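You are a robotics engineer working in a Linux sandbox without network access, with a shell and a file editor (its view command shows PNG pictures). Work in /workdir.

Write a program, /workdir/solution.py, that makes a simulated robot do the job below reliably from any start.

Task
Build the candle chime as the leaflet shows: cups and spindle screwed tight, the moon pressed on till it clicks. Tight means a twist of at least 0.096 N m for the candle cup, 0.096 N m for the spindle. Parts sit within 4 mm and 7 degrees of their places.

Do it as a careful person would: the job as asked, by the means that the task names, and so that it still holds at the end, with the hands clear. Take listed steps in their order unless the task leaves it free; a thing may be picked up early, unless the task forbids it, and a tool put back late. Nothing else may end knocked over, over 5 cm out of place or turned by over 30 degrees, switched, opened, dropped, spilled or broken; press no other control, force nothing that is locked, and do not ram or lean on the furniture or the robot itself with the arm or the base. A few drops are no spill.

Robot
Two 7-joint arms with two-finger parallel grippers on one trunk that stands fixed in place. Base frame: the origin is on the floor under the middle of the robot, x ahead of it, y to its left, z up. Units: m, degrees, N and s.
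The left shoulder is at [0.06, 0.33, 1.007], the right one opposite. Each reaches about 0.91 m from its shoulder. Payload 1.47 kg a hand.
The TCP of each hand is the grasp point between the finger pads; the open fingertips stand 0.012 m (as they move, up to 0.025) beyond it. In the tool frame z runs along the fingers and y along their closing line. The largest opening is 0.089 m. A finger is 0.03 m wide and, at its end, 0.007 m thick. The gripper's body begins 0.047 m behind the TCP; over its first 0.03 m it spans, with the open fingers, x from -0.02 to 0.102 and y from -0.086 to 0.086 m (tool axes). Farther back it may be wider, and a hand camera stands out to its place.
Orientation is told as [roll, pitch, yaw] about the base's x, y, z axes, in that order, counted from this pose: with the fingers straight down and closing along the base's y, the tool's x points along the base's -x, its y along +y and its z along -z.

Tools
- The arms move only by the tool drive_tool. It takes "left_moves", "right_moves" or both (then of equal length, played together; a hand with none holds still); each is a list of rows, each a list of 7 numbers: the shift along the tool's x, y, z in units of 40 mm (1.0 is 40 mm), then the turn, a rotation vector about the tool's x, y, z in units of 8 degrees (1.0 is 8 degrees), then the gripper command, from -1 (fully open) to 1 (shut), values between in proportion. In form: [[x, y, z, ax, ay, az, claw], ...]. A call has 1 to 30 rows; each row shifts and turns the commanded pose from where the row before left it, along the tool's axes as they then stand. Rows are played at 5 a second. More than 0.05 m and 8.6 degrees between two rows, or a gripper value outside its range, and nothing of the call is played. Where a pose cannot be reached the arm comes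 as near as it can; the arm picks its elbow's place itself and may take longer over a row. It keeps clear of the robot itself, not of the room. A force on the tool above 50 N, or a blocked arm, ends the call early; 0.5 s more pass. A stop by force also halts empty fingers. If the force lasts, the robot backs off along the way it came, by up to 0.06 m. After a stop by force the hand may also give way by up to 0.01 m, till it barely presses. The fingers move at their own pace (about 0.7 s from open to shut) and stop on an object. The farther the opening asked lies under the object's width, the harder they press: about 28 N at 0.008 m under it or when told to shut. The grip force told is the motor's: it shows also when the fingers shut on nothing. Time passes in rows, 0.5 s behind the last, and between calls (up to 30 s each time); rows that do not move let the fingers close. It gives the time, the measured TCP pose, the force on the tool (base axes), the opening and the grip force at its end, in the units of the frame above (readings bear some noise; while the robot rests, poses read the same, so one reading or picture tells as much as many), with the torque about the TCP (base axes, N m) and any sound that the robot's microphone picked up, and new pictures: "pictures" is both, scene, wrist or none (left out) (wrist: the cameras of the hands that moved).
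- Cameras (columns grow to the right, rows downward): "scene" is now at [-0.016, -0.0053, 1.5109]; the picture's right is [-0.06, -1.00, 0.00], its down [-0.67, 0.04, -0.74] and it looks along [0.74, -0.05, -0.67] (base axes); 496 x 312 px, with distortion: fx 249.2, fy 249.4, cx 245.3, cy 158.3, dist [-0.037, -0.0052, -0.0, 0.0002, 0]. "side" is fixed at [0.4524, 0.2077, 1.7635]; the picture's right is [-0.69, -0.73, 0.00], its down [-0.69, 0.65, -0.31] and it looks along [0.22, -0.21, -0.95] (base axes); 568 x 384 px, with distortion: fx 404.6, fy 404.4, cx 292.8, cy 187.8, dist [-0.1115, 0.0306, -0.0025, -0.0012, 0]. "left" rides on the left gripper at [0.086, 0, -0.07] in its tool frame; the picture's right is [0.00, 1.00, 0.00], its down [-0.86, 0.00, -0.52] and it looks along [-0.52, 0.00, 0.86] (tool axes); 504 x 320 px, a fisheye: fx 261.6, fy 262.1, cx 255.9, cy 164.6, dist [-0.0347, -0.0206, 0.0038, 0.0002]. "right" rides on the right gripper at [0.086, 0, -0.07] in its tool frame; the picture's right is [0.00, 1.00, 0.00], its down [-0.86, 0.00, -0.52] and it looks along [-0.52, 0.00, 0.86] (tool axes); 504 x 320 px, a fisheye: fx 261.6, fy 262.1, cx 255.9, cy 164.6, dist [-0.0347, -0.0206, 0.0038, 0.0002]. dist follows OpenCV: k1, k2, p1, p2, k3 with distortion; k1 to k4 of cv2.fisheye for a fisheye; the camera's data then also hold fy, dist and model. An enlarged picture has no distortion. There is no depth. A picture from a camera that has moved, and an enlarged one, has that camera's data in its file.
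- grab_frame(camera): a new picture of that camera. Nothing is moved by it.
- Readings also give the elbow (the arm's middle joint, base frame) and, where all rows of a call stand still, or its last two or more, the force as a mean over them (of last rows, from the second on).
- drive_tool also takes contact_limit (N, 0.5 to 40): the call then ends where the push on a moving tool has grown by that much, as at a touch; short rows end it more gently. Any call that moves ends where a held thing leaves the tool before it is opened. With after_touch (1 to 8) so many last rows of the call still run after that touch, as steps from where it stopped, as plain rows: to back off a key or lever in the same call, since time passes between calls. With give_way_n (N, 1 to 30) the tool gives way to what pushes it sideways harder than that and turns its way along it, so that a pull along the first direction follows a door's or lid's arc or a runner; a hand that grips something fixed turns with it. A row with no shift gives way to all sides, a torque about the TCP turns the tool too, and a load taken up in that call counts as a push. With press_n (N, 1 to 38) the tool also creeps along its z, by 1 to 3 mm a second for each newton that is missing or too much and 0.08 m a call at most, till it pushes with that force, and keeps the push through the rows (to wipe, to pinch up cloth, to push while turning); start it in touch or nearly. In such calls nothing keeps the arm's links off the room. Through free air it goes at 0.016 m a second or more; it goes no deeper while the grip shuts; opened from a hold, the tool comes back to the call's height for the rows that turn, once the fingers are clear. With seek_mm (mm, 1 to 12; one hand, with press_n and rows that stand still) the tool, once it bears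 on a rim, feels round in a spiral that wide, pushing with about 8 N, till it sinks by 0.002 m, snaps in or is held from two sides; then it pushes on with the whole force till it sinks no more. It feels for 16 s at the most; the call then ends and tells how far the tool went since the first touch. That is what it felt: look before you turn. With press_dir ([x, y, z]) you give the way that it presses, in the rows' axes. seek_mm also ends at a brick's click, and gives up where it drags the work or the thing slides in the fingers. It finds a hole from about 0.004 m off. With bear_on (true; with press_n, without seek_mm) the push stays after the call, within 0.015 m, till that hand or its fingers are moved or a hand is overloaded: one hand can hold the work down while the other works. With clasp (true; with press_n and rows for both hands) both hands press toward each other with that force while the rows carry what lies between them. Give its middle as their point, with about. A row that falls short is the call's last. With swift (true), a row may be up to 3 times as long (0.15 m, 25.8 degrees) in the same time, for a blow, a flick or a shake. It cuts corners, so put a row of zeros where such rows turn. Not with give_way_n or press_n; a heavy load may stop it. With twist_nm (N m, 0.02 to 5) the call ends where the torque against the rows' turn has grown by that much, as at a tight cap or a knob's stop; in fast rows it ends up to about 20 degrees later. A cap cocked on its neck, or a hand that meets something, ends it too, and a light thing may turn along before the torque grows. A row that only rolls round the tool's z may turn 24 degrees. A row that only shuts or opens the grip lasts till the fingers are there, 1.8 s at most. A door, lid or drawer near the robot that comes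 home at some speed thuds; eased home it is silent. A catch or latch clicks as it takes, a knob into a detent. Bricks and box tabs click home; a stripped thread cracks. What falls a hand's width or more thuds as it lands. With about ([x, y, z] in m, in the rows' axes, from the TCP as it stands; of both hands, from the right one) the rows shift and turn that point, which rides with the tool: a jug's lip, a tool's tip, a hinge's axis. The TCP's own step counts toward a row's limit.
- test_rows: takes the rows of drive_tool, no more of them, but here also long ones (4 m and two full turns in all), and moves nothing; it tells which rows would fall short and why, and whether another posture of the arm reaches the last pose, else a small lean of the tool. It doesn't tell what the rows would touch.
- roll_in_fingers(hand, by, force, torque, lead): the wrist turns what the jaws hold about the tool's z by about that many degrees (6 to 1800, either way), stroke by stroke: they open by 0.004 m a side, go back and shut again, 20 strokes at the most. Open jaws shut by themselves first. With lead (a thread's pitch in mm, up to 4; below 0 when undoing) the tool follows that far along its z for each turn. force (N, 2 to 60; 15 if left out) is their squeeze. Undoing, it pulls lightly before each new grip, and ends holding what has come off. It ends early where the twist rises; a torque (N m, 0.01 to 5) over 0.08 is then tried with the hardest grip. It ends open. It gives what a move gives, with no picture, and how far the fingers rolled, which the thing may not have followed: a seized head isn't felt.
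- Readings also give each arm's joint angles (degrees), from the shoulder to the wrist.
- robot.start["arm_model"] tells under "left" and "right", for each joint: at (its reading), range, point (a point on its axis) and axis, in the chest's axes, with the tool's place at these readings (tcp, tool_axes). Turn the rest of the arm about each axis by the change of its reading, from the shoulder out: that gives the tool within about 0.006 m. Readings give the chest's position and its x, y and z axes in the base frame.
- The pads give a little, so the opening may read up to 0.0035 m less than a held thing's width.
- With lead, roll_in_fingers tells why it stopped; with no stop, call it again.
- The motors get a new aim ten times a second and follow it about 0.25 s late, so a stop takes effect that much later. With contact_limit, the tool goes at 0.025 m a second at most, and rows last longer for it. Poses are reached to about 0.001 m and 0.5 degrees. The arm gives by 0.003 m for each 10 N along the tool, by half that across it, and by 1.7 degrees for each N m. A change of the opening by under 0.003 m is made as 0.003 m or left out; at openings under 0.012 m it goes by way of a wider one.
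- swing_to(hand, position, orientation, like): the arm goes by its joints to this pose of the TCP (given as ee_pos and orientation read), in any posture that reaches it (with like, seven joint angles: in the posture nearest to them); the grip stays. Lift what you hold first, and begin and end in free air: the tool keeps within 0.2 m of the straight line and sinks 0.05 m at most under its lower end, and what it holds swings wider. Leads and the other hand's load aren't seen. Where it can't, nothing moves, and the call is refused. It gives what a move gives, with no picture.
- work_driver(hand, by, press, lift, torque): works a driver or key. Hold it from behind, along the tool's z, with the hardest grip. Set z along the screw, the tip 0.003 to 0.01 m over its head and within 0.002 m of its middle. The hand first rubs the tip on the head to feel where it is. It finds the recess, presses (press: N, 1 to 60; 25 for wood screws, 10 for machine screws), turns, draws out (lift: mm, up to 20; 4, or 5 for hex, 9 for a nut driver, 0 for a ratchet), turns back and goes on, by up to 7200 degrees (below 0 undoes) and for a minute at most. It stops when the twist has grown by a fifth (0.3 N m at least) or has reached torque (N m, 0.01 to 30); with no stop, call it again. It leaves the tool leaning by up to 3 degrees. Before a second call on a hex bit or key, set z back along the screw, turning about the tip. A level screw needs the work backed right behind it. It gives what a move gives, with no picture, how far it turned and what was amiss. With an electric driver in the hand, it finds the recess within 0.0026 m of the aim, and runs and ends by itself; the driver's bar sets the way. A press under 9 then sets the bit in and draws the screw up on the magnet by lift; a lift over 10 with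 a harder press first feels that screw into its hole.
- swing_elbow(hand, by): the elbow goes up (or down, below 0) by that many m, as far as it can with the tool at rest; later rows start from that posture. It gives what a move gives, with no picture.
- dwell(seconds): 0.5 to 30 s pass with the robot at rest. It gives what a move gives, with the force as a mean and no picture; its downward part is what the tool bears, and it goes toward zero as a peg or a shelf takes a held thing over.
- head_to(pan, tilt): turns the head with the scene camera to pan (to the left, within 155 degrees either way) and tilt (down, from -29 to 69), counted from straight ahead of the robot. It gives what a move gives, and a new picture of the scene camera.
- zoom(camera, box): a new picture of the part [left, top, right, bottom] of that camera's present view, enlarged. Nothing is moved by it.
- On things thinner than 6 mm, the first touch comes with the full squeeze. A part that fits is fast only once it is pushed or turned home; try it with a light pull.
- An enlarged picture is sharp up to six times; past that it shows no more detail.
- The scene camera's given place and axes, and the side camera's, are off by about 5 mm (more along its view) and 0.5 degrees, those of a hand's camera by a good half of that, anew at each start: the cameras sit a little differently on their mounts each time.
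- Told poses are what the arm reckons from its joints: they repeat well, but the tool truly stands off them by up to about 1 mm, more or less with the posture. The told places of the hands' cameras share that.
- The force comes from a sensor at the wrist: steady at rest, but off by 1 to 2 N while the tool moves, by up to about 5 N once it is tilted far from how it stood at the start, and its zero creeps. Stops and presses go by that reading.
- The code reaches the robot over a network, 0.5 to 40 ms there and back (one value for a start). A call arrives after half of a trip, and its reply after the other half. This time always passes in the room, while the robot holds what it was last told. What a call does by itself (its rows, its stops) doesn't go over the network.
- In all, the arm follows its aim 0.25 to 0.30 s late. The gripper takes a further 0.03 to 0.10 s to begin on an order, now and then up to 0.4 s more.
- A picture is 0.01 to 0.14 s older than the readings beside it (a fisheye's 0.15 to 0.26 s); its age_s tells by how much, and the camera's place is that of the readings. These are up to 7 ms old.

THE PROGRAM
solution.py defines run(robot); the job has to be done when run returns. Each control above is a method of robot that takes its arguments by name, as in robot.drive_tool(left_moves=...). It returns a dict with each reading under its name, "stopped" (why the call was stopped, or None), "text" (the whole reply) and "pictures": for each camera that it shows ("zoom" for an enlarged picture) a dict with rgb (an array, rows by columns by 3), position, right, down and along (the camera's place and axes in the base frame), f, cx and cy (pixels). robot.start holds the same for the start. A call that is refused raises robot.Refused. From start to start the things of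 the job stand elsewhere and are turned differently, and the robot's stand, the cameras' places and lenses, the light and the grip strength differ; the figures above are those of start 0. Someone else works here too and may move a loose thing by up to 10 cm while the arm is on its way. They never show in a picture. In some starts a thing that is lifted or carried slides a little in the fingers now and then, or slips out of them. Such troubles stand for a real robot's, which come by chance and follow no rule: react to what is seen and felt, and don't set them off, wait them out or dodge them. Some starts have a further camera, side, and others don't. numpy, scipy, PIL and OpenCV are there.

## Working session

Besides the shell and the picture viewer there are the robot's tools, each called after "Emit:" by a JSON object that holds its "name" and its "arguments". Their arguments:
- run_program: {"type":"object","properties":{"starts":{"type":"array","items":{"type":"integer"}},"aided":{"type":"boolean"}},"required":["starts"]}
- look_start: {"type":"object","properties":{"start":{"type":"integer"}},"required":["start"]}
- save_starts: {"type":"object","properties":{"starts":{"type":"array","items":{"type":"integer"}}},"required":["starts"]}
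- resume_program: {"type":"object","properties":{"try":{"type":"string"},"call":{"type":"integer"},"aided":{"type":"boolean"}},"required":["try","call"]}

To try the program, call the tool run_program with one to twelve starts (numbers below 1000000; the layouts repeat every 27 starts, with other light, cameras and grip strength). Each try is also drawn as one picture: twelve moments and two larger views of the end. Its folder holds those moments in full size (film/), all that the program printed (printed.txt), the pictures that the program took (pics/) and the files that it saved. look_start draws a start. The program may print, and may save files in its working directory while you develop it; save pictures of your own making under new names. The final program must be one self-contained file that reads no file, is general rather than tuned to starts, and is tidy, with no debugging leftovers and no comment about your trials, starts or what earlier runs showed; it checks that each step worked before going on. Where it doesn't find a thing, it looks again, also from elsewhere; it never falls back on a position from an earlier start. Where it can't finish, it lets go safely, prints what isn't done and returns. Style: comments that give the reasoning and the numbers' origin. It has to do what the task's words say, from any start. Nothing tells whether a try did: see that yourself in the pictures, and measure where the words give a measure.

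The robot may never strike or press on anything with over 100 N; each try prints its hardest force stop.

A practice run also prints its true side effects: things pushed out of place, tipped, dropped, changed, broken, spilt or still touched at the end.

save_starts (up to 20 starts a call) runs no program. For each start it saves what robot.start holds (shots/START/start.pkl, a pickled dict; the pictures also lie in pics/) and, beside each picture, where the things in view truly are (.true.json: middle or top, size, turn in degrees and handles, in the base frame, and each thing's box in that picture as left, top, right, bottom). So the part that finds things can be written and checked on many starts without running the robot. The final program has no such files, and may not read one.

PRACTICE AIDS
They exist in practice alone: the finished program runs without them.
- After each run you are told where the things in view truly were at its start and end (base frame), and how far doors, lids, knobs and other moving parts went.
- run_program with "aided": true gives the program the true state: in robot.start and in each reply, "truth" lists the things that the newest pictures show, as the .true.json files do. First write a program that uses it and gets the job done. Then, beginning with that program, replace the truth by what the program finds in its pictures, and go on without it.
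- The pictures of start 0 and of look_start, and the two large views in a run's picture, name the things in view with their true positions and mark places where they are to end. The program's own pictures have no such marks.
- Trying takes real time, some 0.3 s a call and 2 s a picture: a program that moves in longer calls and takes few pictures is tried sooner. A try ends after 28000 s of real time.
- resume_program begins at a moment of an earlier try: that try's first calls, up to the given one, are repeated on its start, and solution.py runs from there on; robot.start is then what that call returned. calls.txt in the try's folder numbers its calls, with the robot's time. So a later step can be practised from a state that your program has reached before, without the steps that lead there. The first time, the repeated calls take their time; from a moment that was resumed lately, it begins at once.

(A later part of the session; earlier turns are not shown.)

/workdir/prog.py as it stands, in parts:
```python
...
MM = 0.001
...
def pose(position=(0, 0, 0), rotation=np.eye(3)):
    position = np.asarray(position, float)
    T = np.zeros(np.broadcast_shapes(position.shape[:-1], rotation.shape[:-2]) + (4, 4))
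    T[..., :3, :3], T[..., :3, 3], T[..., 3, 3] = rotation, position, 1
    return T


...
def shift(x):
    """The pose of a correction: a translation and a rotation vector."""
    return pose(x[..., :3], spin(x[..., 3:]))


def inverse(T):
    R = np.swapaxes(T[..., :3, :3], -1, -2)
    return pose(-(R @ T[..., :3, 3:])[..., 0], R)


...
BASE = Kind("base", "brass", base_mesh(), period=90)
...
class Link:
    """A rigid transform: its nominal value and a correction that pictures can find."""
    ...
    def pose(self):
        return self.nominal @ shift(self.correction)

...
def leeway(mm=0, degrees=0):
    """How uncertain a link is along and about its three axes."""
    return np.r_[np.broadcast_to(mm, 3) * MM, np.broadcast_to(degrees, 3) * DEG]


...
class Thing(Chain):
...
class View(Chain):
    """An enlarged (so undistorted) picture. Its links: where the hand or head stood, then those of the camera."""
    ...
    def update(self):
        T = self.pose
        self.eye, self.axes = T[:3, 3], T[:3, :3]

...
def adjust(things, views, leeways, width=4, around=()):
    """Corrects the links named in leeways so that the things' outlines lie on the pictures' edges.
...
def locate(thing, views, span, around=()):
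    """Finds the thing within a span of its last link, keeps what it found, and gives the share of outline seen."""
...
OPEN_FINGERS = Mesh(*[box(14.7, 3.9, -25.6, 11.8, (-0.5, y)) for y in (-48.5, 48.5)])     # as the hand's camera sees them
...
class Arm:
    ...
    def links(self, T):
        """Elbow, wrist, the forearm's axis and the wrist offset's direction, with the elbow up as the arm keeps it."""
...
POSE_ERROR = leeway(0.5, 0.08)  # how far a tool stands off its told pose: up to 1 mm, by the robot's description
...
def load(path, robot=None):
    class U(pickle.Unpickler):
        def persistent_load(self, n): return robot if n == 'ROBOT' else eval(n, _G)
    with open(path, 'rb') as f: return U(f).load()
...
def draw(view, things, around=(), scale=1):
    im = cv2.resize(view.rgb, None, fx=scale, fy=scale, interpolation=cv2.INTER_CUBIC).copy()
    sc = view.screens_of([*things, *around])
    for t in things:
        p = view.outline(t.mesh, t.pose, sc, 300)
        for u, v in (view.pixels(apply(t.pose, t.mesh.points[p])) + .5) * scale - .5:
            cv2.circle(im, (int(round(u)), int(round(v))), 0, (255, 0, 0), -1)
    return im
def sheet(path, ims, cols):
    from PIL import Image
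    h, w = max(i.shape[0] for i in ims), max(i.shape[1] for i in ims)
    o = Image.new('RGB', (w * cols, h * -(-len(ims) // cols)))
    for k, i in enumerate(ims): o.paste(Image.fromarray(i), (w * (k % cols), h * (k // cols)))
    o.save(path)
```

Emit:
{"name": "run_program", "arguments": {"starts": [27,28,29,31,32,33,34,35,36,38,39,40], "aided": true}}

```text
start 27: the program ran to its end; ended at 57 s after 38 calls; force stops 0; side effects: none; picture: runs/016_start27/film.png
truly, at the start (base frame, m): chime candle middle [0.587, 0.29, 0.798], turned -90.0 degrees; chime candle middle [0.637, 0.29, 0.798], turned -90.0 degrees; chime candle middle [0.687, 0.29, 0.798], turned -90.0 degrees; chime candle middle [0.737, 0.29, 0.798], turned -90.0 degrees; chime column middle [0.667, 0.22, 0.819], turned -90.0 degrees; bell bar middle [0.837, -0.04, 0.776], turned -90.0 degrees; dome bell middle [0.742, 0.109, 0.757], turned -17.0 degrees; dome bell middle [0.513, -0.139, 0.748], turned 46.0 degrees; star carrier middle [0.782, -0.255, 0.769], turned -90.0 degrees; star striker middle [0.582, -0.375, 0.8], turned -105.0 degrees; star striker middle [0.642, -0.375, 0.8], turned -85.0 degrees; vane wheel middle [0.792, 0.2, 0.771], turned -90.0 degrees; candle cup middle [0.6, 0.361, 0.755], turned 58.0 degrees; candle cup middle [0.526, 0.143, 0.755], turned -19.0 degrees; candle cup middle [0.748, -0.374, 0.764], turned 23.0 degrees; candle cup middle [0.624, -0.188, 0.764], turned 165.0 degrees
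truly, at the end (base frame, m): chime candle middle [0.587, 0.29, 0.798], turned -90.0 degrees; chime candle middle [0.637, 0.29, 0.798], turned -90.0 degrees; chime candle middle [0.687, 0.29, 0.798], turned -90.0 degrees; chime candle middle [0.737, 0.29, 0.798], turned -90.0 degrees; chime column middle [0.667, 0.22, 0.819], turned -90.0 degrees; bell bar middle [0.837, -0.04, 0.776], turned -90.0 degrees; dome bell middle [0.742, 0.109, 0.757], turned -17.0 degrees; dome bell middle [0.513, -0.139, 0.748], turned 46.0 degrees; star carrier middle [0.782, -0.255, 0.769], turned -90.0 degrees; star striker middle [0.582, -0.375, 0.8], turned -105.0 degrees; star striker middle [0.642, -0.375, 0.8], turned -85.0 degrees; star striker middle [0.702, -0.375, 0.8], turned -65.0 degrees; vane wheel middle [0.792, 0.2, 0.771], turned -90.0 degrees; candle cup middle [0.6, 0.361, 0.755], turned 58.0 degrees; candle cup middle [0.526, 0.143, 0.755], turned -19.0 degrees; candle cup middle [0.748, -0.374, 0.764], turned 23.0 degrees
base [691.52 -40.37 745.9 ] -0.19847672181724102 43.0

start 28: the program ran to its end; ended at 57 s after 37 calls; force stops 0; side effects: none; picture: runs/016_start28/film.png
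truly, at the start (base frame, m): chime candle middle [0.587, 0.29, 0.798], turned -90.0 degrees; chime candle middle [0.637, 0.29, 0.798], turned -90.0 degrees; chime candle middle [0.687, 0.29, 0.798], turned -90.0 degrees; chime candle middle [0.737, 0.29, 0.798], turned -90.0 degrees; chime column middle [0.667, 0.22, 0.819], turned -90.0 degrees; bell bar middle [0.837, -0.04, 0.776], turned -90.0 degrees; dome bell middle [0.576, 0.14, 0.757], turned 57.0 degrees; dome bell middle [0.524, -0.114, 0.754], turned 9.0 degrees; star carrier middle [0.782, -0.255, 0.769], turned -90.0 degrees; star striker middle [0.582, -0.375, 0.8], turned -105.0 degrees; star striker middle [0.642, -0.375, 0.8], turned -85.0 degrees; star striker middle [0.702, -0.375, 0.8], turned -65.0 degrees; vane wheel middle [0.792, 0.2, 0.771], turned -90.0 degrees; candle cup middle [0.823, 0.29, 0.764], turned 131.0 degrees; candle cup middle [0.637, -0.182, 0.764], turned 176.0 degrees; candle cup middle [0.563, -0.165, 0.764], turned -111.0 degrees
truly, at the end (base frame, m): chime candle middle [0.587, 0.29, 0.798], turned -90.0 degrees; chime candle middle [0.637, 0.29, 0.798], turned -90.0 degrees; chime candle middle [0.687, 0.29, 0.798], turned -90.0 degrees; chime candle middle [0.737, 0.29, 0.798], turned -90.0 degrees; chime column middle [0.667, 0.22, 0.819], turned -90.0 degrees; bell bar middle [0.837, -0.04, 0.776], turned -90.0 degrees; dome bell middle [0.576, 0.14, 0.757], turned 57.0 degrees; dome bell middle [0.524, -0.114, 0.754], turned 9.0 degrees; star carrier middle [0.782, -0.255, 0.769], turned -90.0 degrees; star striker middle [0.582, -0.375, 0.8], turned -105.0 degrees; star striker middle [0.642, -0.375, 0.8], turned -85.0 degrees; star striker middle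 [0.702, -0.375, 0.8], turned -65.0 degrees; vane wheel middle [0.792, 0.2, 0.771], turned -90.0 degrees; candle cup middle [0.823, 0.29, 0.764], turned 131.0 degrees; candle cup middle [0.637, -0.182, 0.764], turned 176.0 degrees; candle cup middle [0.563, -0.165, 0.764], turned -111.0 degrees
base [692.19 -40.05 746.98] 0.012563321073159784 41.2

start 29: the program ran to its end; ended at 57 s after 38 calls; force stops 0; side effects: none; picture: runs/016_start29/film.png
truly, at the start (base frame, m): chime candle middle [0.587, 0.34, 0.798], turned -90.0 degrees; chime candle middle [0.637, 0.34, 0.798], turned -90.0 degrees; chime candle middle [0.687, 0.34, 0.798], turned -90.0 degrees; chime candle middle [0.737, 0.34, 0.798], turned -90.0 degrees; chime column middle [0.667, 0.27, 0.819], turned -90.0 degrees; bell bar middle [0.837, 0.01, 0.776], turned -90.0 degrees; dome bell middle [0.509, 0.262, 0.748], turned -47.0 degrees; dome bell middle [0.527, -0.104, 0.754], turned 29.0 degrees; star carrier middle [0.782, -0.205, 0.769], turned -90.0 degrees; star striker middle [0.582, -0.325, 0.8], turned -105.0 degrees; star striker middle [0.642, -0.325, 0.8], turned -85.0 degrees; star striker middle [0.702, -0.325, 0.8], turned -65.0 degrees; vane wheel middle [0.792, 0.25, 0.771], turned -90.0 degrees; candle cup middle [0.536, 0.399, 0.755], turned -144.0 degrees; candle cup middle [0.695, 0.149, 0.764], turned 13.0 degrees; candle cup middle [0.577, -0.213, 0.764], turned 77.0 degrees
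truly, at the end (base frame, m): chime candle middle [0.587, 0.34, 0.798], turned -90.0 degrees; chime candle middle [0.637, 0.34, 0.798], turned -90.0 degrees; chime candle middle [0.687, 0.34, 0.798], turned -90.0 degrees; chime candle middle [0.737, 0.34, 0.798], turned -90.0 degrees; chime column middle [0.667, 0.27, 0.819], turned -90.0 degrees; bell bar middle [0.837, 0.01, 0.776], turned -90.0 degrees; dome bell middle [0.509, 0.262, 0.748], turned -47.0 degrees; dome bell middle [0.527, -0.104, 0.754], turned 29.0 degrees; star carrier middle [0.782, -0.205, 0.769], turned -90.0 degrees; star striker middle [0.582, -0.325, 0.8], turned -105.0 degrees; star striker middle [0.642, -0.325, 0.8], turned -85.0 degrees; star striker middle [0.702, -0.325, 0.8], turned -65.0 degrees; vane wheel middle [0.792, 0.25, 0.771], turned -90.0 degrees; candle cup middle [0.536, 0.399, 0.755], turned -144.0 degrees; candle cup middle [0.695, 0.149, 0.764], turned 13.0 degrees; candle cup middle [0.577, -0.213, 0.764], turned 77.0 degrees
base [692.01  10.04 746.65] 0.08533635819179854 42.8

start 31: the program ran to its end; ended at 59 s after 38 calls; force stops 0; side effects: none; picture: runs/016_start31/film.png
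truly, at the start (base frame, m): chime candle middle [0.587, 0.29, 0.798], turned -90.0 degrees; chime candle middle [0.637, 0.29, 0.798], turned -90.0 degrees; chime candle middle [0.687, 0.29, 0.798], turned -90.0 degrees; chime candle middle [0.737, 0.29, 0.798], turned -90.0 degrees; chime column middle [0.667, 0.22, 0.819], turned -90.0 degrees; bell bar middle [0.837, -0.04, 0.776], turned -90.0 degrees; dome bell middle [0.663, 0.148, 0.757], turned -35.0 degrees; dome bell middle [0.507, 0.042, 0.748], turned -58.0 degrees; star carrier middle [0.782, -0.255, 0.769], turned -90.0 degrees; star striker middle [0.582, -0.375, 0.8], turned -105.0 degrees; star striker middle [0.642, -0.375, 0.8], turned -85.0 degrees; star striker middle [0.702, -0.375, 0.8], turned -65.0 degrees; vane wheel middle [0.792, 0.2, 0.771], turned -90.0 degrees; candle cup middle [0.544, 0.401, 0.755], turned -112.0 degrees; candle cup middle [0.516, 0.132, 0.755], turned 96.0 degrees; candle cup middle [0.66, -0.222, 0.764], turned -100.0 degrees
truly, at the end (base frame, m): chime candle middle [0.587, 0.29, 0.798], turned -90.0 degrees; chime candle middle [0.637, 0.29, 0.798], turned -90.0 degrees; chime candle middle [0.687, 0.29, 0.798], turned -90.0 degrees; chime candle middle [0.737, 0.29, 0.798], turned -90.0 degrees; chime column middle [0.667, 0.22, 0.819], turned -90.0 degrees; bell bar middle [0.837, -0.04, 0.776], turned -90.0 degrees; dome bell middle [0.663, 0.148, 0.757], turned -35.0 degrees; dome bell middle [0.507, 0.042, 0.748], turned -58.0 degrees; star carrier middle [0.782, -0.255, 0.769], turned -90.0 degrees; star striker middle [0.582, -0.375, 0.8], turned -105.0 degrees; star striker middle [0.642, -0.375, 0.8], turned -85.0 degrees; star striker middle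 [0.702, -0.375, 0.8], turned -65.0 degrees; vane wheel middle [0.792, 0.2, 0.771], turned -90.0 degrees; candle cup middle [0.544, 0.401, 0.755], turned -112.0 degrees; candle cup middle [0.516, 0.132, 0.755], turned 96.0 degrees; candle cup middle [0.66, -0.222, 0.764], turned -100.0 degrees
base [692.15 -39.83 747.33] 0.10639241468575034 44.4

start 32: the program ran to its end; ended at 56 s after 36 calls; force stops 0; side effects: none; picture: runs/016_start32/film.png
truly, at the start (base frame, m): chime candle middle [0.587, 0.29, 0.798], turned -90.0 degrees; chime candle middle [0.637, 0.29, 0.798], turned -90.0 degrees; chime candle middle [0.687, 0.29, 0.798], turned -90.0 degrees; chime candle middle [0.737, 0.29, 0.798], turned -90.0 degrees; chime column middle [0.667, 0.22, 0.819], turned -90.0 degrees; bell bar middle [0.837, -0.04, 0.776], turned -90.0 degrees; dome bell middle [0.593, 0.091, 0.757], turned -132.0 degrees; dome bell middle [0.528, 0.104, 0.755], turned -102.0 degrees; star carrier middle [0.782, -0.255, 0.769], turned -90.0 degrees; star striker middle [0.582, -0.375, 0.8], turned -105.0 degrees; star striker middle [0.642, -0.375, 0.8], turned -85.0 degrees; star striker middle [0.702, -0.375, 0.8], turned -65.0 degrees; vane wheel middle [0.792, 0.2, 0.771], turned -90.0 degrees; candle cup middle [0.648, 0.337, 0.764], turned -98.0 degrees; candle cup middle [0.673, 0.165, 0.764], turned -165.0 degrees; candle cup middle [0.671, -0.199, 0.764], turned 45.0 degrees
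truly, at the end (base frame, m): chime candle middle [0.587, 0.29, 0.798], turned -90.0 degrees; chime candle middle [0.637, 0.29, 0.798], turned -90.0 degrees; chime candle middle [0.687, 0.29, 0.798], turned -90.0 degrees; chime candle middle [0.737, 0.29, 0.798], turned -90.0 degrees; chime column middle [0.667, 0.22, 0.819], turned -90.0 degrees; bell bar middle [0.837, -0.04, 0.776], turned -90.0 degrees; dome bell middle [0.593, 0.091, 0.757], turned -132.0 degrees; dome bell middle [0.528, 0.104, 0.755], turned -102.0 degrees; star carrier middle [0.782, -0.255, 0.769], turned -90.0 degrees; star striker middle [0.582, -0.375, 0.8], turned -105.0 degrees; star striker middle [0.642, -0.375, 0.8], turned -85.0 degrees; star striker middle [0.702, -0.375, 0.8], turned -65.0 degrees; vane wheel middle [0.792, 0.2, 0.771], turned -90.0 degrees; candle cup middle [0.648, 0.337, 0.764], turned -98.0 degrees; candle cup middle [0.673, 0.165, 0.764], turned -165.0 degrees; candle cup middle [0.671, -0.199, 0.764], turned 45.0 degrees
base [692.01 -39.37 745.84] 0.21318304036847502 41.0

start 33: the program ran to its end; ended at 58 s after 37 calls; force stops 0; side effects: none; picture: runs/016_start33/film.png
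truly, at the start (base frame, m): chime candle middle [0.587, 0.29, 0.798], turned -90.0 degrees; chime candle middle [0.637, 0.29, 0.798], turned -90.0 degrees; chime candle middle [0.687, 0.29, 0.798], turned -90.0 degrees; chime candle middle [0.737, 0.29, 0.798], turned -90.0 degrees; chime column middle [0.667, 0.22, 0.819], turned -90.0 degrees; bell bar middle [0.837, -0.04, 0.776], turned -90.0 degrees; dome bell middle [0.702, 0.097, 0.757], turned 28.0 degrees; dome bell middle [0.51, -0.348, 0.748], turned 38.0 degrees; star carrier middle [0.782, -0.255, 0.769], turned -90.0 degrees; star striker middle [0.582, -0.375, 0.8], turned -105.0 degrees; star striker middle [0.642, -0.375, 0.8], turned -85.0 degrees; vane wheel middle [0.792, 0.2, 0.771], turned -90.0 degrees; candle cup middle [0.73, 0.337, 0.764], turned 80.0 degrees; candle cup middle [0.609, 0.097, 0.764], turned 176.0 degrees; candle cup middle [0.54, -0.208, 0.764], turned 6.0 degrees; candle cup middle [0.559, -0.272, 0.764], turned 107.0 degrees
truly, at the end (base frame, m): chime candle middle [0.587, 0.29, 0.798], turned -90.0 degrees; chime candle middle [0.637, 0.29, 0.798], turned -90.0 degrees; chime candle middle [0.687, 0.29, 0.798], turned -90.0 degrees; chime candle middle [0.737, 0.29, 0.798], turned -90.0 degrees; chime column middle [0.667, 0.22, 0.819], turned -90.0 degrees; bell bar middle [0.837, -0.04, 0.776], turned -90.0 degrees; dome bell middle [0.702, 0.097, 0.757], turned 28.0 degrees; dome bell middle [0.51, -0.348, 0.748], turned 38.0 degrees; star carrier middle [0.782, -0.255, 0.769], turned -90.0 degrees; star striker middle [0.582, -0.375, 0.8], turned -105.0 degrees; star striker middle [0.642, -0.375, 0.8], turned -85.0 degrees; star striker middle [0.702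, -0.375, 0.8], turned -65.0 degrees; vane wheel middle [0.792, 0.2, 0.771], turned -90.0 degrees; candle cup middle [0.73, 0.337, 0.764], turned 80.0 degrees; candle cup middle [0.609, 0.097, 0.764], turned 176.0 degrees; candle cup middle [0.54, -0.208, 0.764], turned 6.0 degrees
base [692.27 -40.72 746.89] -0.10895058669828214 43.8

start 34: the program ran to its end; ended at 57 s after 37 calls; force stops 0; side effects: none; picture: runs/016_start34/film.png
truly, at the start (base frame, m): chime candle middle [0.587, 0.34, 0.798], turned -90.0 degrees; chime candle middle [0.637, 0.34, 0.798], turned -90.0 degrees; chime candle middle [0.687, 0.34, 0.798], turned -90.0 degrees; chime candle middle [0.737, 0.34, 0.798], turned -90.0 degrees; chime column middle [0.667, 0.27, 0.819], turned -90.0 degrees; bell bar middle [0.837, 0.01, 0.776], turned -90.0 degrees; dome bell middle [0.678, 0.175, 0.757], turned -124.0 degrees; dome bell middle [0.523, -0.261, 0.753], turned 110.0 degrees; star carrier middle [0.782, -0.205, 0.769], turned -90.0 degrees; star striker middle [0.582, -0.325, 0.8], turned -105.0 degrees; star striker middle [0.642, -0.325, 0.8], turned -85.0 degrees; star striker middle [0.702, -0.325, 0.8], turned -65.0 degrees; vane wheel middle [0.792, 0.25, 0.771], turned -90.0 degrees; candle cup middle [0.602, 0.432, 0.755], turned 107.0 degrees; candle cup middle [0.509, 0.246, 0.755], turned 150.0 degrees; candle cup middle [0.553, -0.138, 0.764], turned -148.0 degrees
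truly, at the end (base frame, m): chime candle middle [0.587, 0.34, 0.798], turned -90.0 degrees; chime candle middle [0.637, 0.34, 0.798], turned -90.0 degrees; chime candle middle [0.687, 0.34, 0.798], turned -90.0 degrees; chime candle middle [0.737, 0.34, 0.798], turned -90.0 degrees; chime column middle [0.667, 0.27, 0.819], turned -90.0 degrees; bell bar middle [0.837, 0.01, 0.776], turned -90.0 degrees; dome bell middle [0.678, 0.175, 0.757], turned -124.0 degrees; dome bell middle [0.523, -0.261, 0.753], turned 110.0 degrees; star carrier middle [0.782, -0.205, 0.769], turned -90.0 degrees; star striker middle [0.582, -0.325, 0.8], turned -105.0 degrees; star striker middle [0.642, -0.325, 0.8], turned -85.0 degrees; star striker middle [0.702, -0.325, 0.8], turned -65.0 degrees; vane wheel middle [0.792, 0.25, 0.771], turned -90.0 degrees; candle cup middle [0.602, 0.432, 0.755], turned 107.0 degrees; candle cup middle [0.509, 0.246, 0.755], turned 150.0 degrees; candle cup middle [0.553, -0.138, 0.764], turned -148.0 degrees
base [691.56  10.05 746.74] -0.242289465330366 42.9

start 35: the program ran to its end; ended at 59 s after 39 calls; force stops 0; side effects: none; picture: runs/016_start35/film.png
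truly, at the start (base frame, m): chime candle middle [0.587, 0.19, 0.798], turned -90.0 degrees; chime candle middle [0.637, 0.19, 0.798], turned -90.0 degrees; chime candle middle [0.687, 0.19, 0.798], turned -90.0 degrees; chime candle middle [0.737, 0.19, 0.798], turned -90.0 degrees; chime column middle [0.667, 0.12, 0.819], turned -90.0 degrees; bell bar middle [0.837, -0.14, 0.776], turned -90.0 degrees; dome bell middle [0.717, -0.008, 0.757], turned -49.0 degrees; dome bell middle [0.527, -0.366, 0.754], turned -123.0 degrees; star carrier middle [0.782, -0.355, 0.769], turned -90.0 degrees; star striker middle [0.582, -0.475, 0.8], turned -105.0 degrees; star striker middle [0.642, -0.475, 0.8], turned -85.0 degrees; vane wheel middle [0.792, 0.1, 0.771], turned -90.0 degrees; candle cup middle [0.728, 0.269, 0.755], turned 102.0 degrees; candle cup middle [0.685, 0.05, 0.764], turned 27.0 degrees; candle cup middle [0.681, -0.277, 0.764], turned 179.0 degrees; candle cup middle [0.603, -0.374, 0.764], turned 123.0 degrees
truly, at the end (base frame, m): chime candle middle [0.587, 0.19, 0.798], turned -90.0 degrees; chime candle middle [0.637, 0.19, 0.798], turned -90.0 degrees; chime candle middle [0.687, 0.19, 0.798], turned -90.0 degrees; chime candle middle [0.737, 0.19, 0.798], turned -90.0 degrees; chime column middle [0.667, 0.12, 0.819], turned -90.0 degrees; bell bar middle [0.837, -0.14, 0.776], turned -90.0 degrees; dome bell middle [0.717, -0.008, 0.757], turned -49.0 degrees; dome bell middle [0.527, -0.366, 0.754], turned -123.0 degrees; star carrier middle [0.782, -0.355, 0.769], turned -90.0 degrees; star striker middle [0.582, -0.475, 0.8], turned -105.0 degrees; star striker middle [0.642, -0.475, 0.8], turned -85.0 degrees; star striker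 middle [0.702, -0.475, 0.8], turned -65.0 degrees; vane wheel middle [0.792, 0.1, 0.771], turned -90.0 degrees; candle cup middle [0.728, 0.269, 0.755], turned 102.0 degrees; candle cup middle [0.685, 0.05, 0.764], turned 27.0 degrees; candle cup middle [0.681, -0.277, 0.764], turned 179.0 degrees
base [ 692.15 -140.34  746.77] -0.07572700835302709 43.4

start 36: the program ran to its end; ended at 59 s after 38 calls; force stops 0; side effects: none; picture: runs/016_start36/film.png
truly, at the start (base frame, m): chime candle middle [0.587, 0.19, 0.798], turned -90.0 degrees; chime candle middle [0.637, 0.19, 0.798], turned -90.0 degrees; chime candle middle [0.687, 0.19, 0.798], turned -90.0 degrees; chime candle middle [0.737, 0.19, 0.798], turned -90.0 degrees; chime column middle [0.667, 0.12, 0.819], turned -90.0 degrees; bell bar middle [0.837, -0.14, 0.776], turned -90.0 degrees; dome bell middle [0.569, -0.003, 0.757], turned 122.0 degrees; dome bell middle [0.524, -0.267, 0.754], turned -43.0 degrees; star carrier middle [0.782, -0.355, 0.769], turned -90.0 degrees; star striker middle [0.582, -0.475, 0.8], turned -105.0 degrees; star striker middle [0.642, -0.475, 0.8], turned -85.0 degrees; star striker middle [0.702, -0.475, 0.8], turned -65.0 degrees; vane wheel middle [0.792, 0.1, 0.771], turned -90.0 degrees; candle cup middle [0.659, 0.293, 0.755], turned 24.0 degrees; candle cup middle [0.705, 0.052, 0.764], turned -134.0 degrees; candle cup middle [0.66, -0.345, 0.764], turned -96.0 degrees
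truly, at the end (base frame, m): chime candle middle [0.587, 0.19, 0.798], turned -90.0 degrees; chime candle middle [0.637, 0.19, 0.798], turned -90.0 degrees; chime candle middle [0.687, 0.19, 0.798], turned -90.0 degrees; chime candle middle [0.737, 0.19, 0.798], turned -90.0 degrees; chime column middle [0.667, 0.12, 0.819], turned -90.0 degrees; bell bar middle [0.837, -0.14, 0.776], turned -90.0 degrees; dome bell middle [0.569, -0.003, 0.757], turned 122.0 degrees; dome bell middle [0.524, -0.267, 0.754], turned -43.0 degrees; star carrier middle [0.782, -0.355, 0.769], turned -90.0 degrees; star striker middle [0.582, -0.475, 0.8], turned -105.0 degrees; star striker middle [0.642, -0.475, 0.8], turned -85.0 degrees; star striker middle [0.702, -0.475, 0.8], turned -65.0 degrees; vane wheel middle [0.792, 0.1, 0.771], turned -90.0 degrees; candle cup middle [0.659, 0.293, 0.755], turned 24.0 degrees; candle cup middle [0.705, 0.052, 0.764], turned -134.0 degrees; candle cup middle [0.66, -0.345, 0.764], turned -96.0 degrees
base [ 691.92 -138.96  748.57] 0.14693331752497943 43.6

start 38: the program ran to its end; ended at 57 s after 38 calls; force stops 0; side effects: none; picture: runs/016_start38/film.png
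truly, at the start (base frame, m): chime candle middle [0.587, 0.29, 0.798], turned -90.0 degrees; chime candle middle [0.637, 0.29, 0.798], turned -90.0 degrees; chime candle middle [0.687, 0.29, 0.798], turned -90.0 degrees; chime candle middle [0.737, 0.29, 0.798], turned -90.0 degrees; chime column middle [0.667, 0.22, 0.819], turned -90.0 degrees; bell bar middle [0.837, -0.04, 0.776], turned -90.0 degrees; dome bell middle [0.745, 0.098, 0.757], turned -173.0 degrees; dome bell middle [0.607, -0.159, 0.757], turned 163.0 degrees; star carrier middle [0.782, -0.255, 0.769], turned -90.0 degrees; star striker middle [0.582, -0.375, 0.8], turned -105.0 degrees; star striker middle [0.642, -0.375, 0.8], turned -85.0 degrees; star striker middle [0.702, -0.375, 0.8], turned -65.0 degrees; vane wheel middle [0.792, 0.2, 0.771], turned -90.0 degrees; candle cup middle [0.77, 0.373, 0.755], turned -64.0 degrees; candle cup middle [0.511, 0.196, 0.755], turned 155.0 degrees; candle cup middle [0.514, -0.131, 0.755], turned -131.0 degrees
truly, at the end (base frame, m): chime candle middle [0.587, 0.29, 0.798], turned -90.0 degrees; chime candle middle [0.637, 0.29, 0.798], turned -90.0 degrees; chime candle middle [0.687, 0.29, 0.798], turned -90.0 degrees; chime candle middle [0.737, 0.29, 0.798], turned -90.0 degrees; chime column middle [0.667, 0.22, 0.819], turned -90.0 degrees; bell bar middle [0.837, -0.04, 0.776], turned -90.0 degrees; dome bell middle [0.745, 0.098, 0.757], turned -173.0 degrees; dome bell middle [0.607, -0.159, 0.757], turned 163.0 degrees; star carrier middle [0.782, -0.255, 0.769], turned -90.0 degrees; star striker middle [0.582, -0.375, 0.8], turned -105.0 degrees; star striker middle [0.642, -0.375, 0.8], turned -85.0 degrees; star striker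 middle [0.702, -0.375, 0.8], turned -65.0 degrees; vane wheel middle [0.792, 0.2, 0.771], turned -90.0 degrees; candle cup middle [0.77, 0.373, 0.755], turned -64.0 degrees; candle cup middle [0.511, 0.196, 0.755], turned 155.0 degrees; candle cup middle [0.514, -0.131, 0.755], turned -131.0 degrees
base [691.87 -40.14 747.05] -0.07767211863375806 43.1

start 39: the program ran to its end; ended at 58 s after 38 calls; force stops 0; side effects: none; picture: runs/016_start39/film.png
truly, at the start (base frame, m): chime candle middle [0.587, 0.34, 0.798], turned -90.0 degrees; chime candle middle [0.637, 0.34, 0.798], turned -90.0 degrees; chime candle middle [0.687, 0.34, 0.798], turned -90.0 degrees; chime candle middle [0.737, 0.34, 0.798], turned -90.0 degrees; chime column middle [0.667, 0.27, 0.819], turned -90.0 degrees; bell bar middle [0.837, 0.01, 0.776], turned -90.0 degrees; dome bell middle [0.569, 0.164, 0.757], turned -120.0 degrees; dome bell middle [0.521, -0.16, 0.753], turned 151.0 degrees; star carrier middle [0.782, -0.205, 0.769], turned -90.0 degrees; star striker middle [0.582, -0.325, 0.8], turned -105.0 degrees; star striker middle [0.642, -0.325, 0.8], turned -85.0 degrees; star striker middle [0.702, -0.325, 0.8], turned -65.0 degrees; vane wheel middle [0.792, 0.25, 0.771], turned -90.0 degrees; candle cup middle [0.79, 0.344, 0.764], turned 44.0 degrees; candle cup middle [0.516, 0.033, 0.755], turned -100.0 degrees; candle cup middle [0.66, -0.124, 0.764], turned -170.0 degrees
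truly, at the end (base frame, m): chime candle middle [0.587, 0.34, 0.798], turned -90.0 degrees; chime candle middle [0.637, 0.34, 0.798], turned -90.0 degrees; chime candle middle [0.687, 0.34, 0.798], turned -90.0 degrees; chime candle middle [0.737, 0.34, 0.798], turned -90.0 degrees; chime column middle [0.667, 0.27, 0.819], turned -90.0 degrees; bell bar middle [0.837, 0.01, 0.776], turned -90.0 degrees; dome bell middle [0.569, 0.164, 0.757], turned -120.0 degrees; dome bell middle [0.521, -0.16, 0.753], turned 151.0 degrees; star carrier middle [0.782, -0.205, 0.769], turned -90.0 degrees; star striker middle [0.582, -0.325, 0.8], turned -105.0 degrees; star striker middle [0.642, -0.325, 0.8], turned -85.0 degrees; star striker middle [0.702, -0.325, 0.8], turned -65.0 degrees; vane wheel middle [0.792, 0.25, 0.771], turned -90.0 degrees; candle cup middle [0.79, 0.344, 0.764], turned 44.0 degrees; candle cup middle [0.516, 0.033, 0.755], turned -100.0 degrees; candle cup middle [0.66, -0.124, 0.764], turned -170.0 degrees
base [692.13  10.63 747.46] 0.3065821922649875 43.2

start 40: the program ran to its end; ended at 60 s after 38 calls; force stops 0; side effects: none; picture: runs/016_start40/film.png
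truly, at the start (base frame, m): chime candle middle [0.587, 0.19, 0.798], turned -90.0 degrees; chime candle middle [0.637, 0.19, 0.798], turned -90.0 degrees; chime candle middle [0.687, 0.19, 0.798], turned -90.0 degrees; chime candle middle [0.737, 0.19, 0.798], turned -90.0 degrees; chime column middle [0.667, 0.12, 0.819], turned -90.0 degrees; bell bar middle [0.837, -0.14, 0.776], turned -90.0 degrees; dome bell middle [0.688, 0.045, 0.757], turned 26.0 degrees; dome bell middle [0.515, -0.255, 0.748], turned -150.0 degrees; star carrier middle [0.782, -0.355, 0.769], turned -90.0 degrees; star striker middle [0.582, -0.475, 0.8], turned -105.0 degrees; star striker middle [0.642, -0.475, 0.8], turned -85.0 degrees; star striker middle [0.702, -0.475, 0.8], turned -65.0 degrees; vane wheel middle [0.792, 0.1, 0.771], turned -90.0 degrees; candle cup middle [0.706, 0.236, 0.764], turned 33.0 degrees; candle cup middle [0.507, -0.061, 0.755], turned 140.0 degrees; candle cup middle [0.6, -0.39, 0.764], turned 51.0 degrees
truly, at the end (base frame, m): chime candle middle [0.587, 0.19, 0.798], turned -90.0 degrees; chime candle middle [0.637, 0.19, 0.798], turned -90.0 degrees; chime candle middle [0.687, 0.19, 0.798], turned -90.0 degrees; chime candle middle [0.737, 0.19, 0.798], turned -90.0 degrees; chime column middle [0.667, 0.12, 0.819], turned -90.0 degrees; bell bar middle [0.837, -0.14, 0.776], turned -90.0 degrees; dome bell middle [0.688, 0.045, 0.757], turned 26.0 degrees; dome bell middle [0.515, -0.255, 0.748], turned -150.0 degrees; star carrier middle [0.782, -0.355, 0.769], turned -90.0 degrees; star striker middle [0.582, -0.475, 0.8], turned -105.0 degrees; star striker middle [0.642, -0.475, 0.8], turned -85.0 degrees; star striker middle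 [0.702, -0.475, 0.8], turned -65.0 degrees; vane wheel middle [0.792, 0.1, 0.771], turned -90.0 degrees; candle cup middle [0.706, 0.236, 0.764], turned 33.0 degrees; candle cup middle [0.507, -0.061, 0.755], turned 140.0 degrees; candle cup middle [0.6, -0.39, 0.764], turned 51.0 degrees
base [ 692.04 -139.31  747.69] 0.058729931001115725 44.2
```

```bash
cd /workdir; cat > v7.py <<'E'
from prog import *
import glob,prog
# old pickles have the old View signature
Old=prog.View
def conv(p,a,b,sc): 
    v=Old(p,[a,b],sc); return v
class U(pickle.Unpickler):
    def persistent_load(s,n): return conv if n=='View' else None if n=='ROBOT' else eval(n,vars(prog))
X=pickle.load(open('v4.pk','rb'))
for f in sorted(glob.glob('runs/015*/survey.pk')):
    s=int(f.split('start')[1].split('/')[0]);out=[]
    for lw in (0.01,.5,5):
        w,cal,views=U(open(f,'rb')).load()
        base=Thing(BASE,[Link(w.base.pose)]); mounts=[]
        for i,arm in enumerate(w.arms):
            m=Link(np.eye(4)); fix=Link(arm.camera.mount.nominal); mounts.append(m)
            fv=w.fingers[i]; fv.links=[fv.links[0],m,fix]; fv.update(); fv.screens=np.zeros((0,3,3))
            fing=Thing(None,[Link(fv.links[0].pose)],OPEN_FINGERS)
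            sh=locate(fing,[fv],leeway(10)); m.nominal=inverse(fing.pose)@fv.links[0].pose
            if lw==5:
                ref=fix.nominal@shift(X[s][6+6*i:12+6*i]*leeway(1,1))@inverse(fix.nominal)
                print('  finger',sh.round(2),m.nominal[:3,3]/MM,'ref',ref[:3,3]/MM)
            for v in cal[1+3*i:4+3*i]: v.links=[Link(v.links[0].nominal),m,fix]; v.update()
        vs=cal[1:]
        L={base.links[0]:leeway(5,(0,0,2)),**{m:leeway(lw,.4) for m in mounts},**{v.links[0]:POSE_ERROR for v in vs}}
        adjust([base],vs,L,width=10); out.append(base.pose[2,3]/MM)
        if lw==.01: print('   ',np.array([v.links[0].nominal[:3,:3]@v.links[0].correction[:3]/MM for v in vs]).ravel())
    print(s,np.array(out))
E
python3 v7.py
```

```text
    [-0.37  0.02  0.33 -0.07 -0.05  0.    0.27  0.05  0.34  0.09  0.13  0.03  0.16 -0.17 -0.49 -0.08  0.03 -0.25]
  finger 0.69 [ 2.1   0.2  -5.47] ref [ 2.19  0.38 -5.71]
  finger 0.76 [0.13 1.77 0.24] ref [0.63 1.85 0.42]
1 [748.76 748.75 748.67]
    [-0.16 -0.08 -0.32 -0.18  0.04 -0.4   0.22 -0.06  0.53  0.01  0.27  0.8   0.02 -0.23 -0.55  0.11  0.05 -0.1 ]
  finger 0.73 [-0.47 -0.54 -0.55] ref [-0.64 -0.36 -0.5 ]
  finger 0.68 [ 2.27 -3.04 -0.84] ref [ 2.55 -3.14 -1.07]
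12 [748.92 748.93 749.  ]
    [-0.3  -0.04  0.84  0.13  0.37  0.34  1.14  0.34 -0.22 -0.35 -0.32  0.14 -0.5  -0.54 -0.98 -0.12  0.18 -0.16]
  finger 0.71 [ 2.53  1.42 -0.14] ref [ 2.45  1.11 -0.26]
  finger 0.72 [-0.91  1.63  3.71] ref [-1.52  2.09  4.34]
3 [749.37 749.25 746.77]
    [ 0.87  0.03 -1.07 -0.61 -0.31 -0.94 -0.38 -0.28 -0.03 -0.04  0.53  0.86 -0.16 -0.03  0.72  0.33  0.06  0.43]
  finger 0.76 [-0.88 -1.24 -2.74] ref [-1.49 -1.37 -1.87]
  finger 0.75 [-0.28  0.25  3.44] ref [0.28 0.33 2.34]
9 [748.67 748.73 749.42]
```

```bash
cd /workdir; ls runs/016_start27/pics | head -40 | tr '\n' ' '; cat > v8.py <<'E'
from prog import *
import glob,json
from PIL import Image
ims=[]
for s in (27,32,36):
    w,views,tr=load(f'runs/016_start{s}/survey.pk')
    zs=[l.split()[0] for l in open(f'runs/016_start{s}/log.txt') if ' zoom ' in l]
    for arm,k in zip(w.arms,(3,7)):
        f=f'runs/016_start{s}/pics/{int(zs[k]):03d}_zoom'
        p=json.load(open(f+'.json')); p['rgb']=np.array(Image.open(f+'.png'))[...,:3]
        v=View(p,[Link(np.eye(4)),*arm.camera.links],np.zeros((0,3,3)))
        t=Thing(None,[Link(np.eye(4))],OPEN_FINGERS)
        ims.append(draw(v,[t],scale=1.3)[100:500]); sh=locate(t,[v],leeway(10)); print(s,arm.name,p['f'],sh,t.pose[:3,3]/MM,arm.camera.mount.pose[:3,3]/MM,arm.width)
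sheet('pics/m.png',ims,3)
E
python3 v8.py
```

```text
000_left.json 000_left.png 000_right.json 000_right.png 000_scene.json 000_scene.png 000_side.json 000_side.png 006_scene.json 006_scene.png 007_zoom.json 007_zoom.png 008_zoom.json 008_zoom.png 010_zoom.json 010_zoom.png 011_zoom.json 011_zoom.png 014_zoom.json 014_zoom.png 016_zoom.json 016_zoom.png 020_zoom.json 020_zoom.png 021_zoom.json 021_zoom.png 024_zoom.json 024_zoom.png 028_zoom.json 028_zoom.png 031_zoom.json 031_zoom.png 032_zoom.json 032_zoom.png 033_zoom.json 033_zoom.png 036_zoom.json 036_zoom.png 038_zoom.json 038_zoom.png 27 left 699.9 0.7376650462218997 [-0.77 -0.02  2.66] [3.1  4.78 0.15] 88.7Traceback (most recent call last):
  File "/workdir/v8.py", line 10, in <module>
    p=json.load(open(f+'.json')); p['rgb']=np.array(Image.open(f+'.png'))[...,:3]
                ~~~~^^^^^^^^^^^
FileNotFoundError: [Errno 2] No such file or directory: 'runs/016_start27/pics/018_zoom.json'
```

View /workdir/pics/m.png

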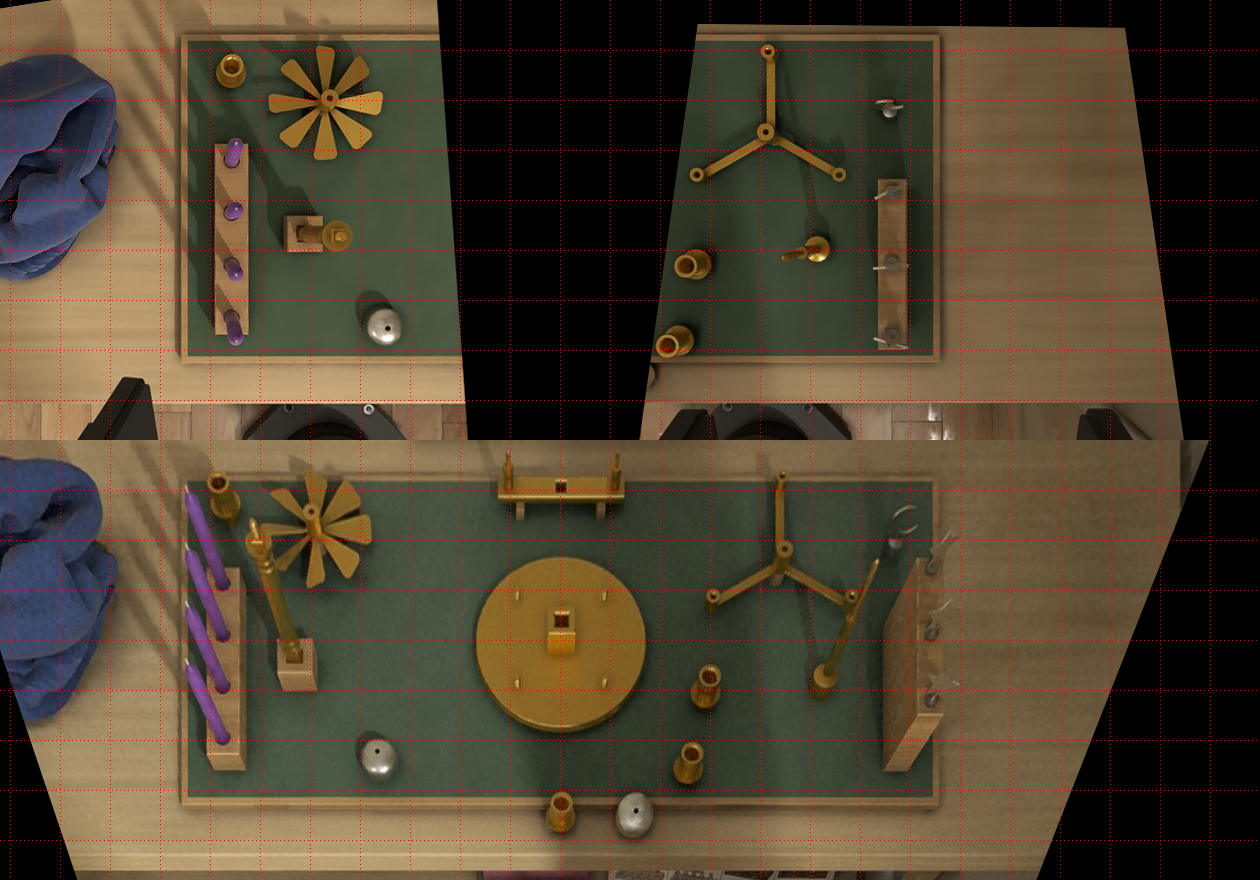

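```bash
cd /workdir; head -14 runs/016_start27/log.txt | cut -c1-150; head -14 runs/016_start27/calls.txt; sed -i 's/{int(zs\[k\]):03d}_zoom/{int(zs[k])+(s==27 and 0):03d}_zoom/' v8.py
```

```text
1 t 0.9 l 2  p [0.3374, 0.6182, 1.0503] F [0.1, 0.1, -0.4] T [-0.01, 0.01, -0.01] w 0.0887 j [-43, -16, -3, 119, -1, 76, 135]  
2 swing_to {'hand': 'left', 'position': [0.59, 0.39576000000000006, 1.047], 'orientation': [0, 0, 180], 'like': [-8, 20, 0, 85, 0, 75, -8]} 4.5 [1, 11
3 t 5.2 r 1  p [0.4381, -0.1471, 1.05] F [0.1, 0.5, -0.1] T [-0.07, 0.01, -0.01] w 0.0887 j [83, -19, -49, 115, -14, 78, -142]  
4 swing_to {'hand': 'right', 'position': [0.59, -0.39624, 1.047], 'orientation': [0, 0, 180], 'like': [-8, 20, 0, 85, 0, 75, -8]} 8.5 [-10, 11, 4, 90,
5 head_to {'pan': 0, 'tilt': 47}
6 zoom {'camera': 'scene', 'box': [84, 76, 410, 244]}
7 zoom {'camera': 'scene', 'box': [213, 128, 296, 180]}
8 t 14.1 l 14  p [0.5469, -0.0136, 0.9847] F [0.09, -0.17, -0.05] T [0.03, 0.0, 0.0] w 0.0887 j [42, 33, 6, 72, -30, 88, 122]  
9 zoom {'camera': 'left', 'box': [279, 88, 419, 241]}
10 zoom {'camera': 'left', 'box': [103, 203, 411, 320]}
11 t 18.2 l 16  p [0.6387, 0.0005, 0.9751] F [0.22, 0.03, 0.02] T [-0.03, -0.03, -0.01] w 0.0887 j [10, 26, 24, 90, -15, 47, 8]  
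12 zoom {'camera': 'left', 'box': [180, 29, 339, 187]}
13 t 22.2 l 16  p [0.6417, 0.0523, 0.9753] F [0.12, 0.06, 0.03] T [0.03, 0.04, -0.03] w 0.0887 j [-4, 40, 42, 69, -18, 76, -95]  
14 zoom {'camera': 'left', 'box': [127, 29, 258, 165]}
1 0.9 s drive_tool
2 4.5 s swing_to
3 5.2 s drive_tool
4 8.5 s swing_to
5 9.6 s head_to
6 9.6 s zoom
7 10.2 s zoom
8 14.1 s drive_tool
9 14.1 s zoom
10 14.1 s zoom
11 18.2 s drive_tool
12 18.3 s zoom
13 22.2 s drive_tool
14 22.2 s zoom
```

```bash
cd /workdir; sed -i 's/+(s==27 and 0)/+1/' v8.py; python3 v8.py
```

```text
27 left 303.8 0.5037149552185167 [1.4  0.25 0.36] [3.1  4.78 0.15] 88.7Traceback (most recent call last):
  File "/workdir/v8.py", line 10, in <module>
    p=json.load(open(f+'.json')); p['rgb']=np.array(Image.open(f+'.png'))[...,:3]
                ~~~~^^^^^^^^^^^
FileNotFoundError: [Errno 2] No such file or directory: 'runs/016_start27/pics/019_zoom.json'
```

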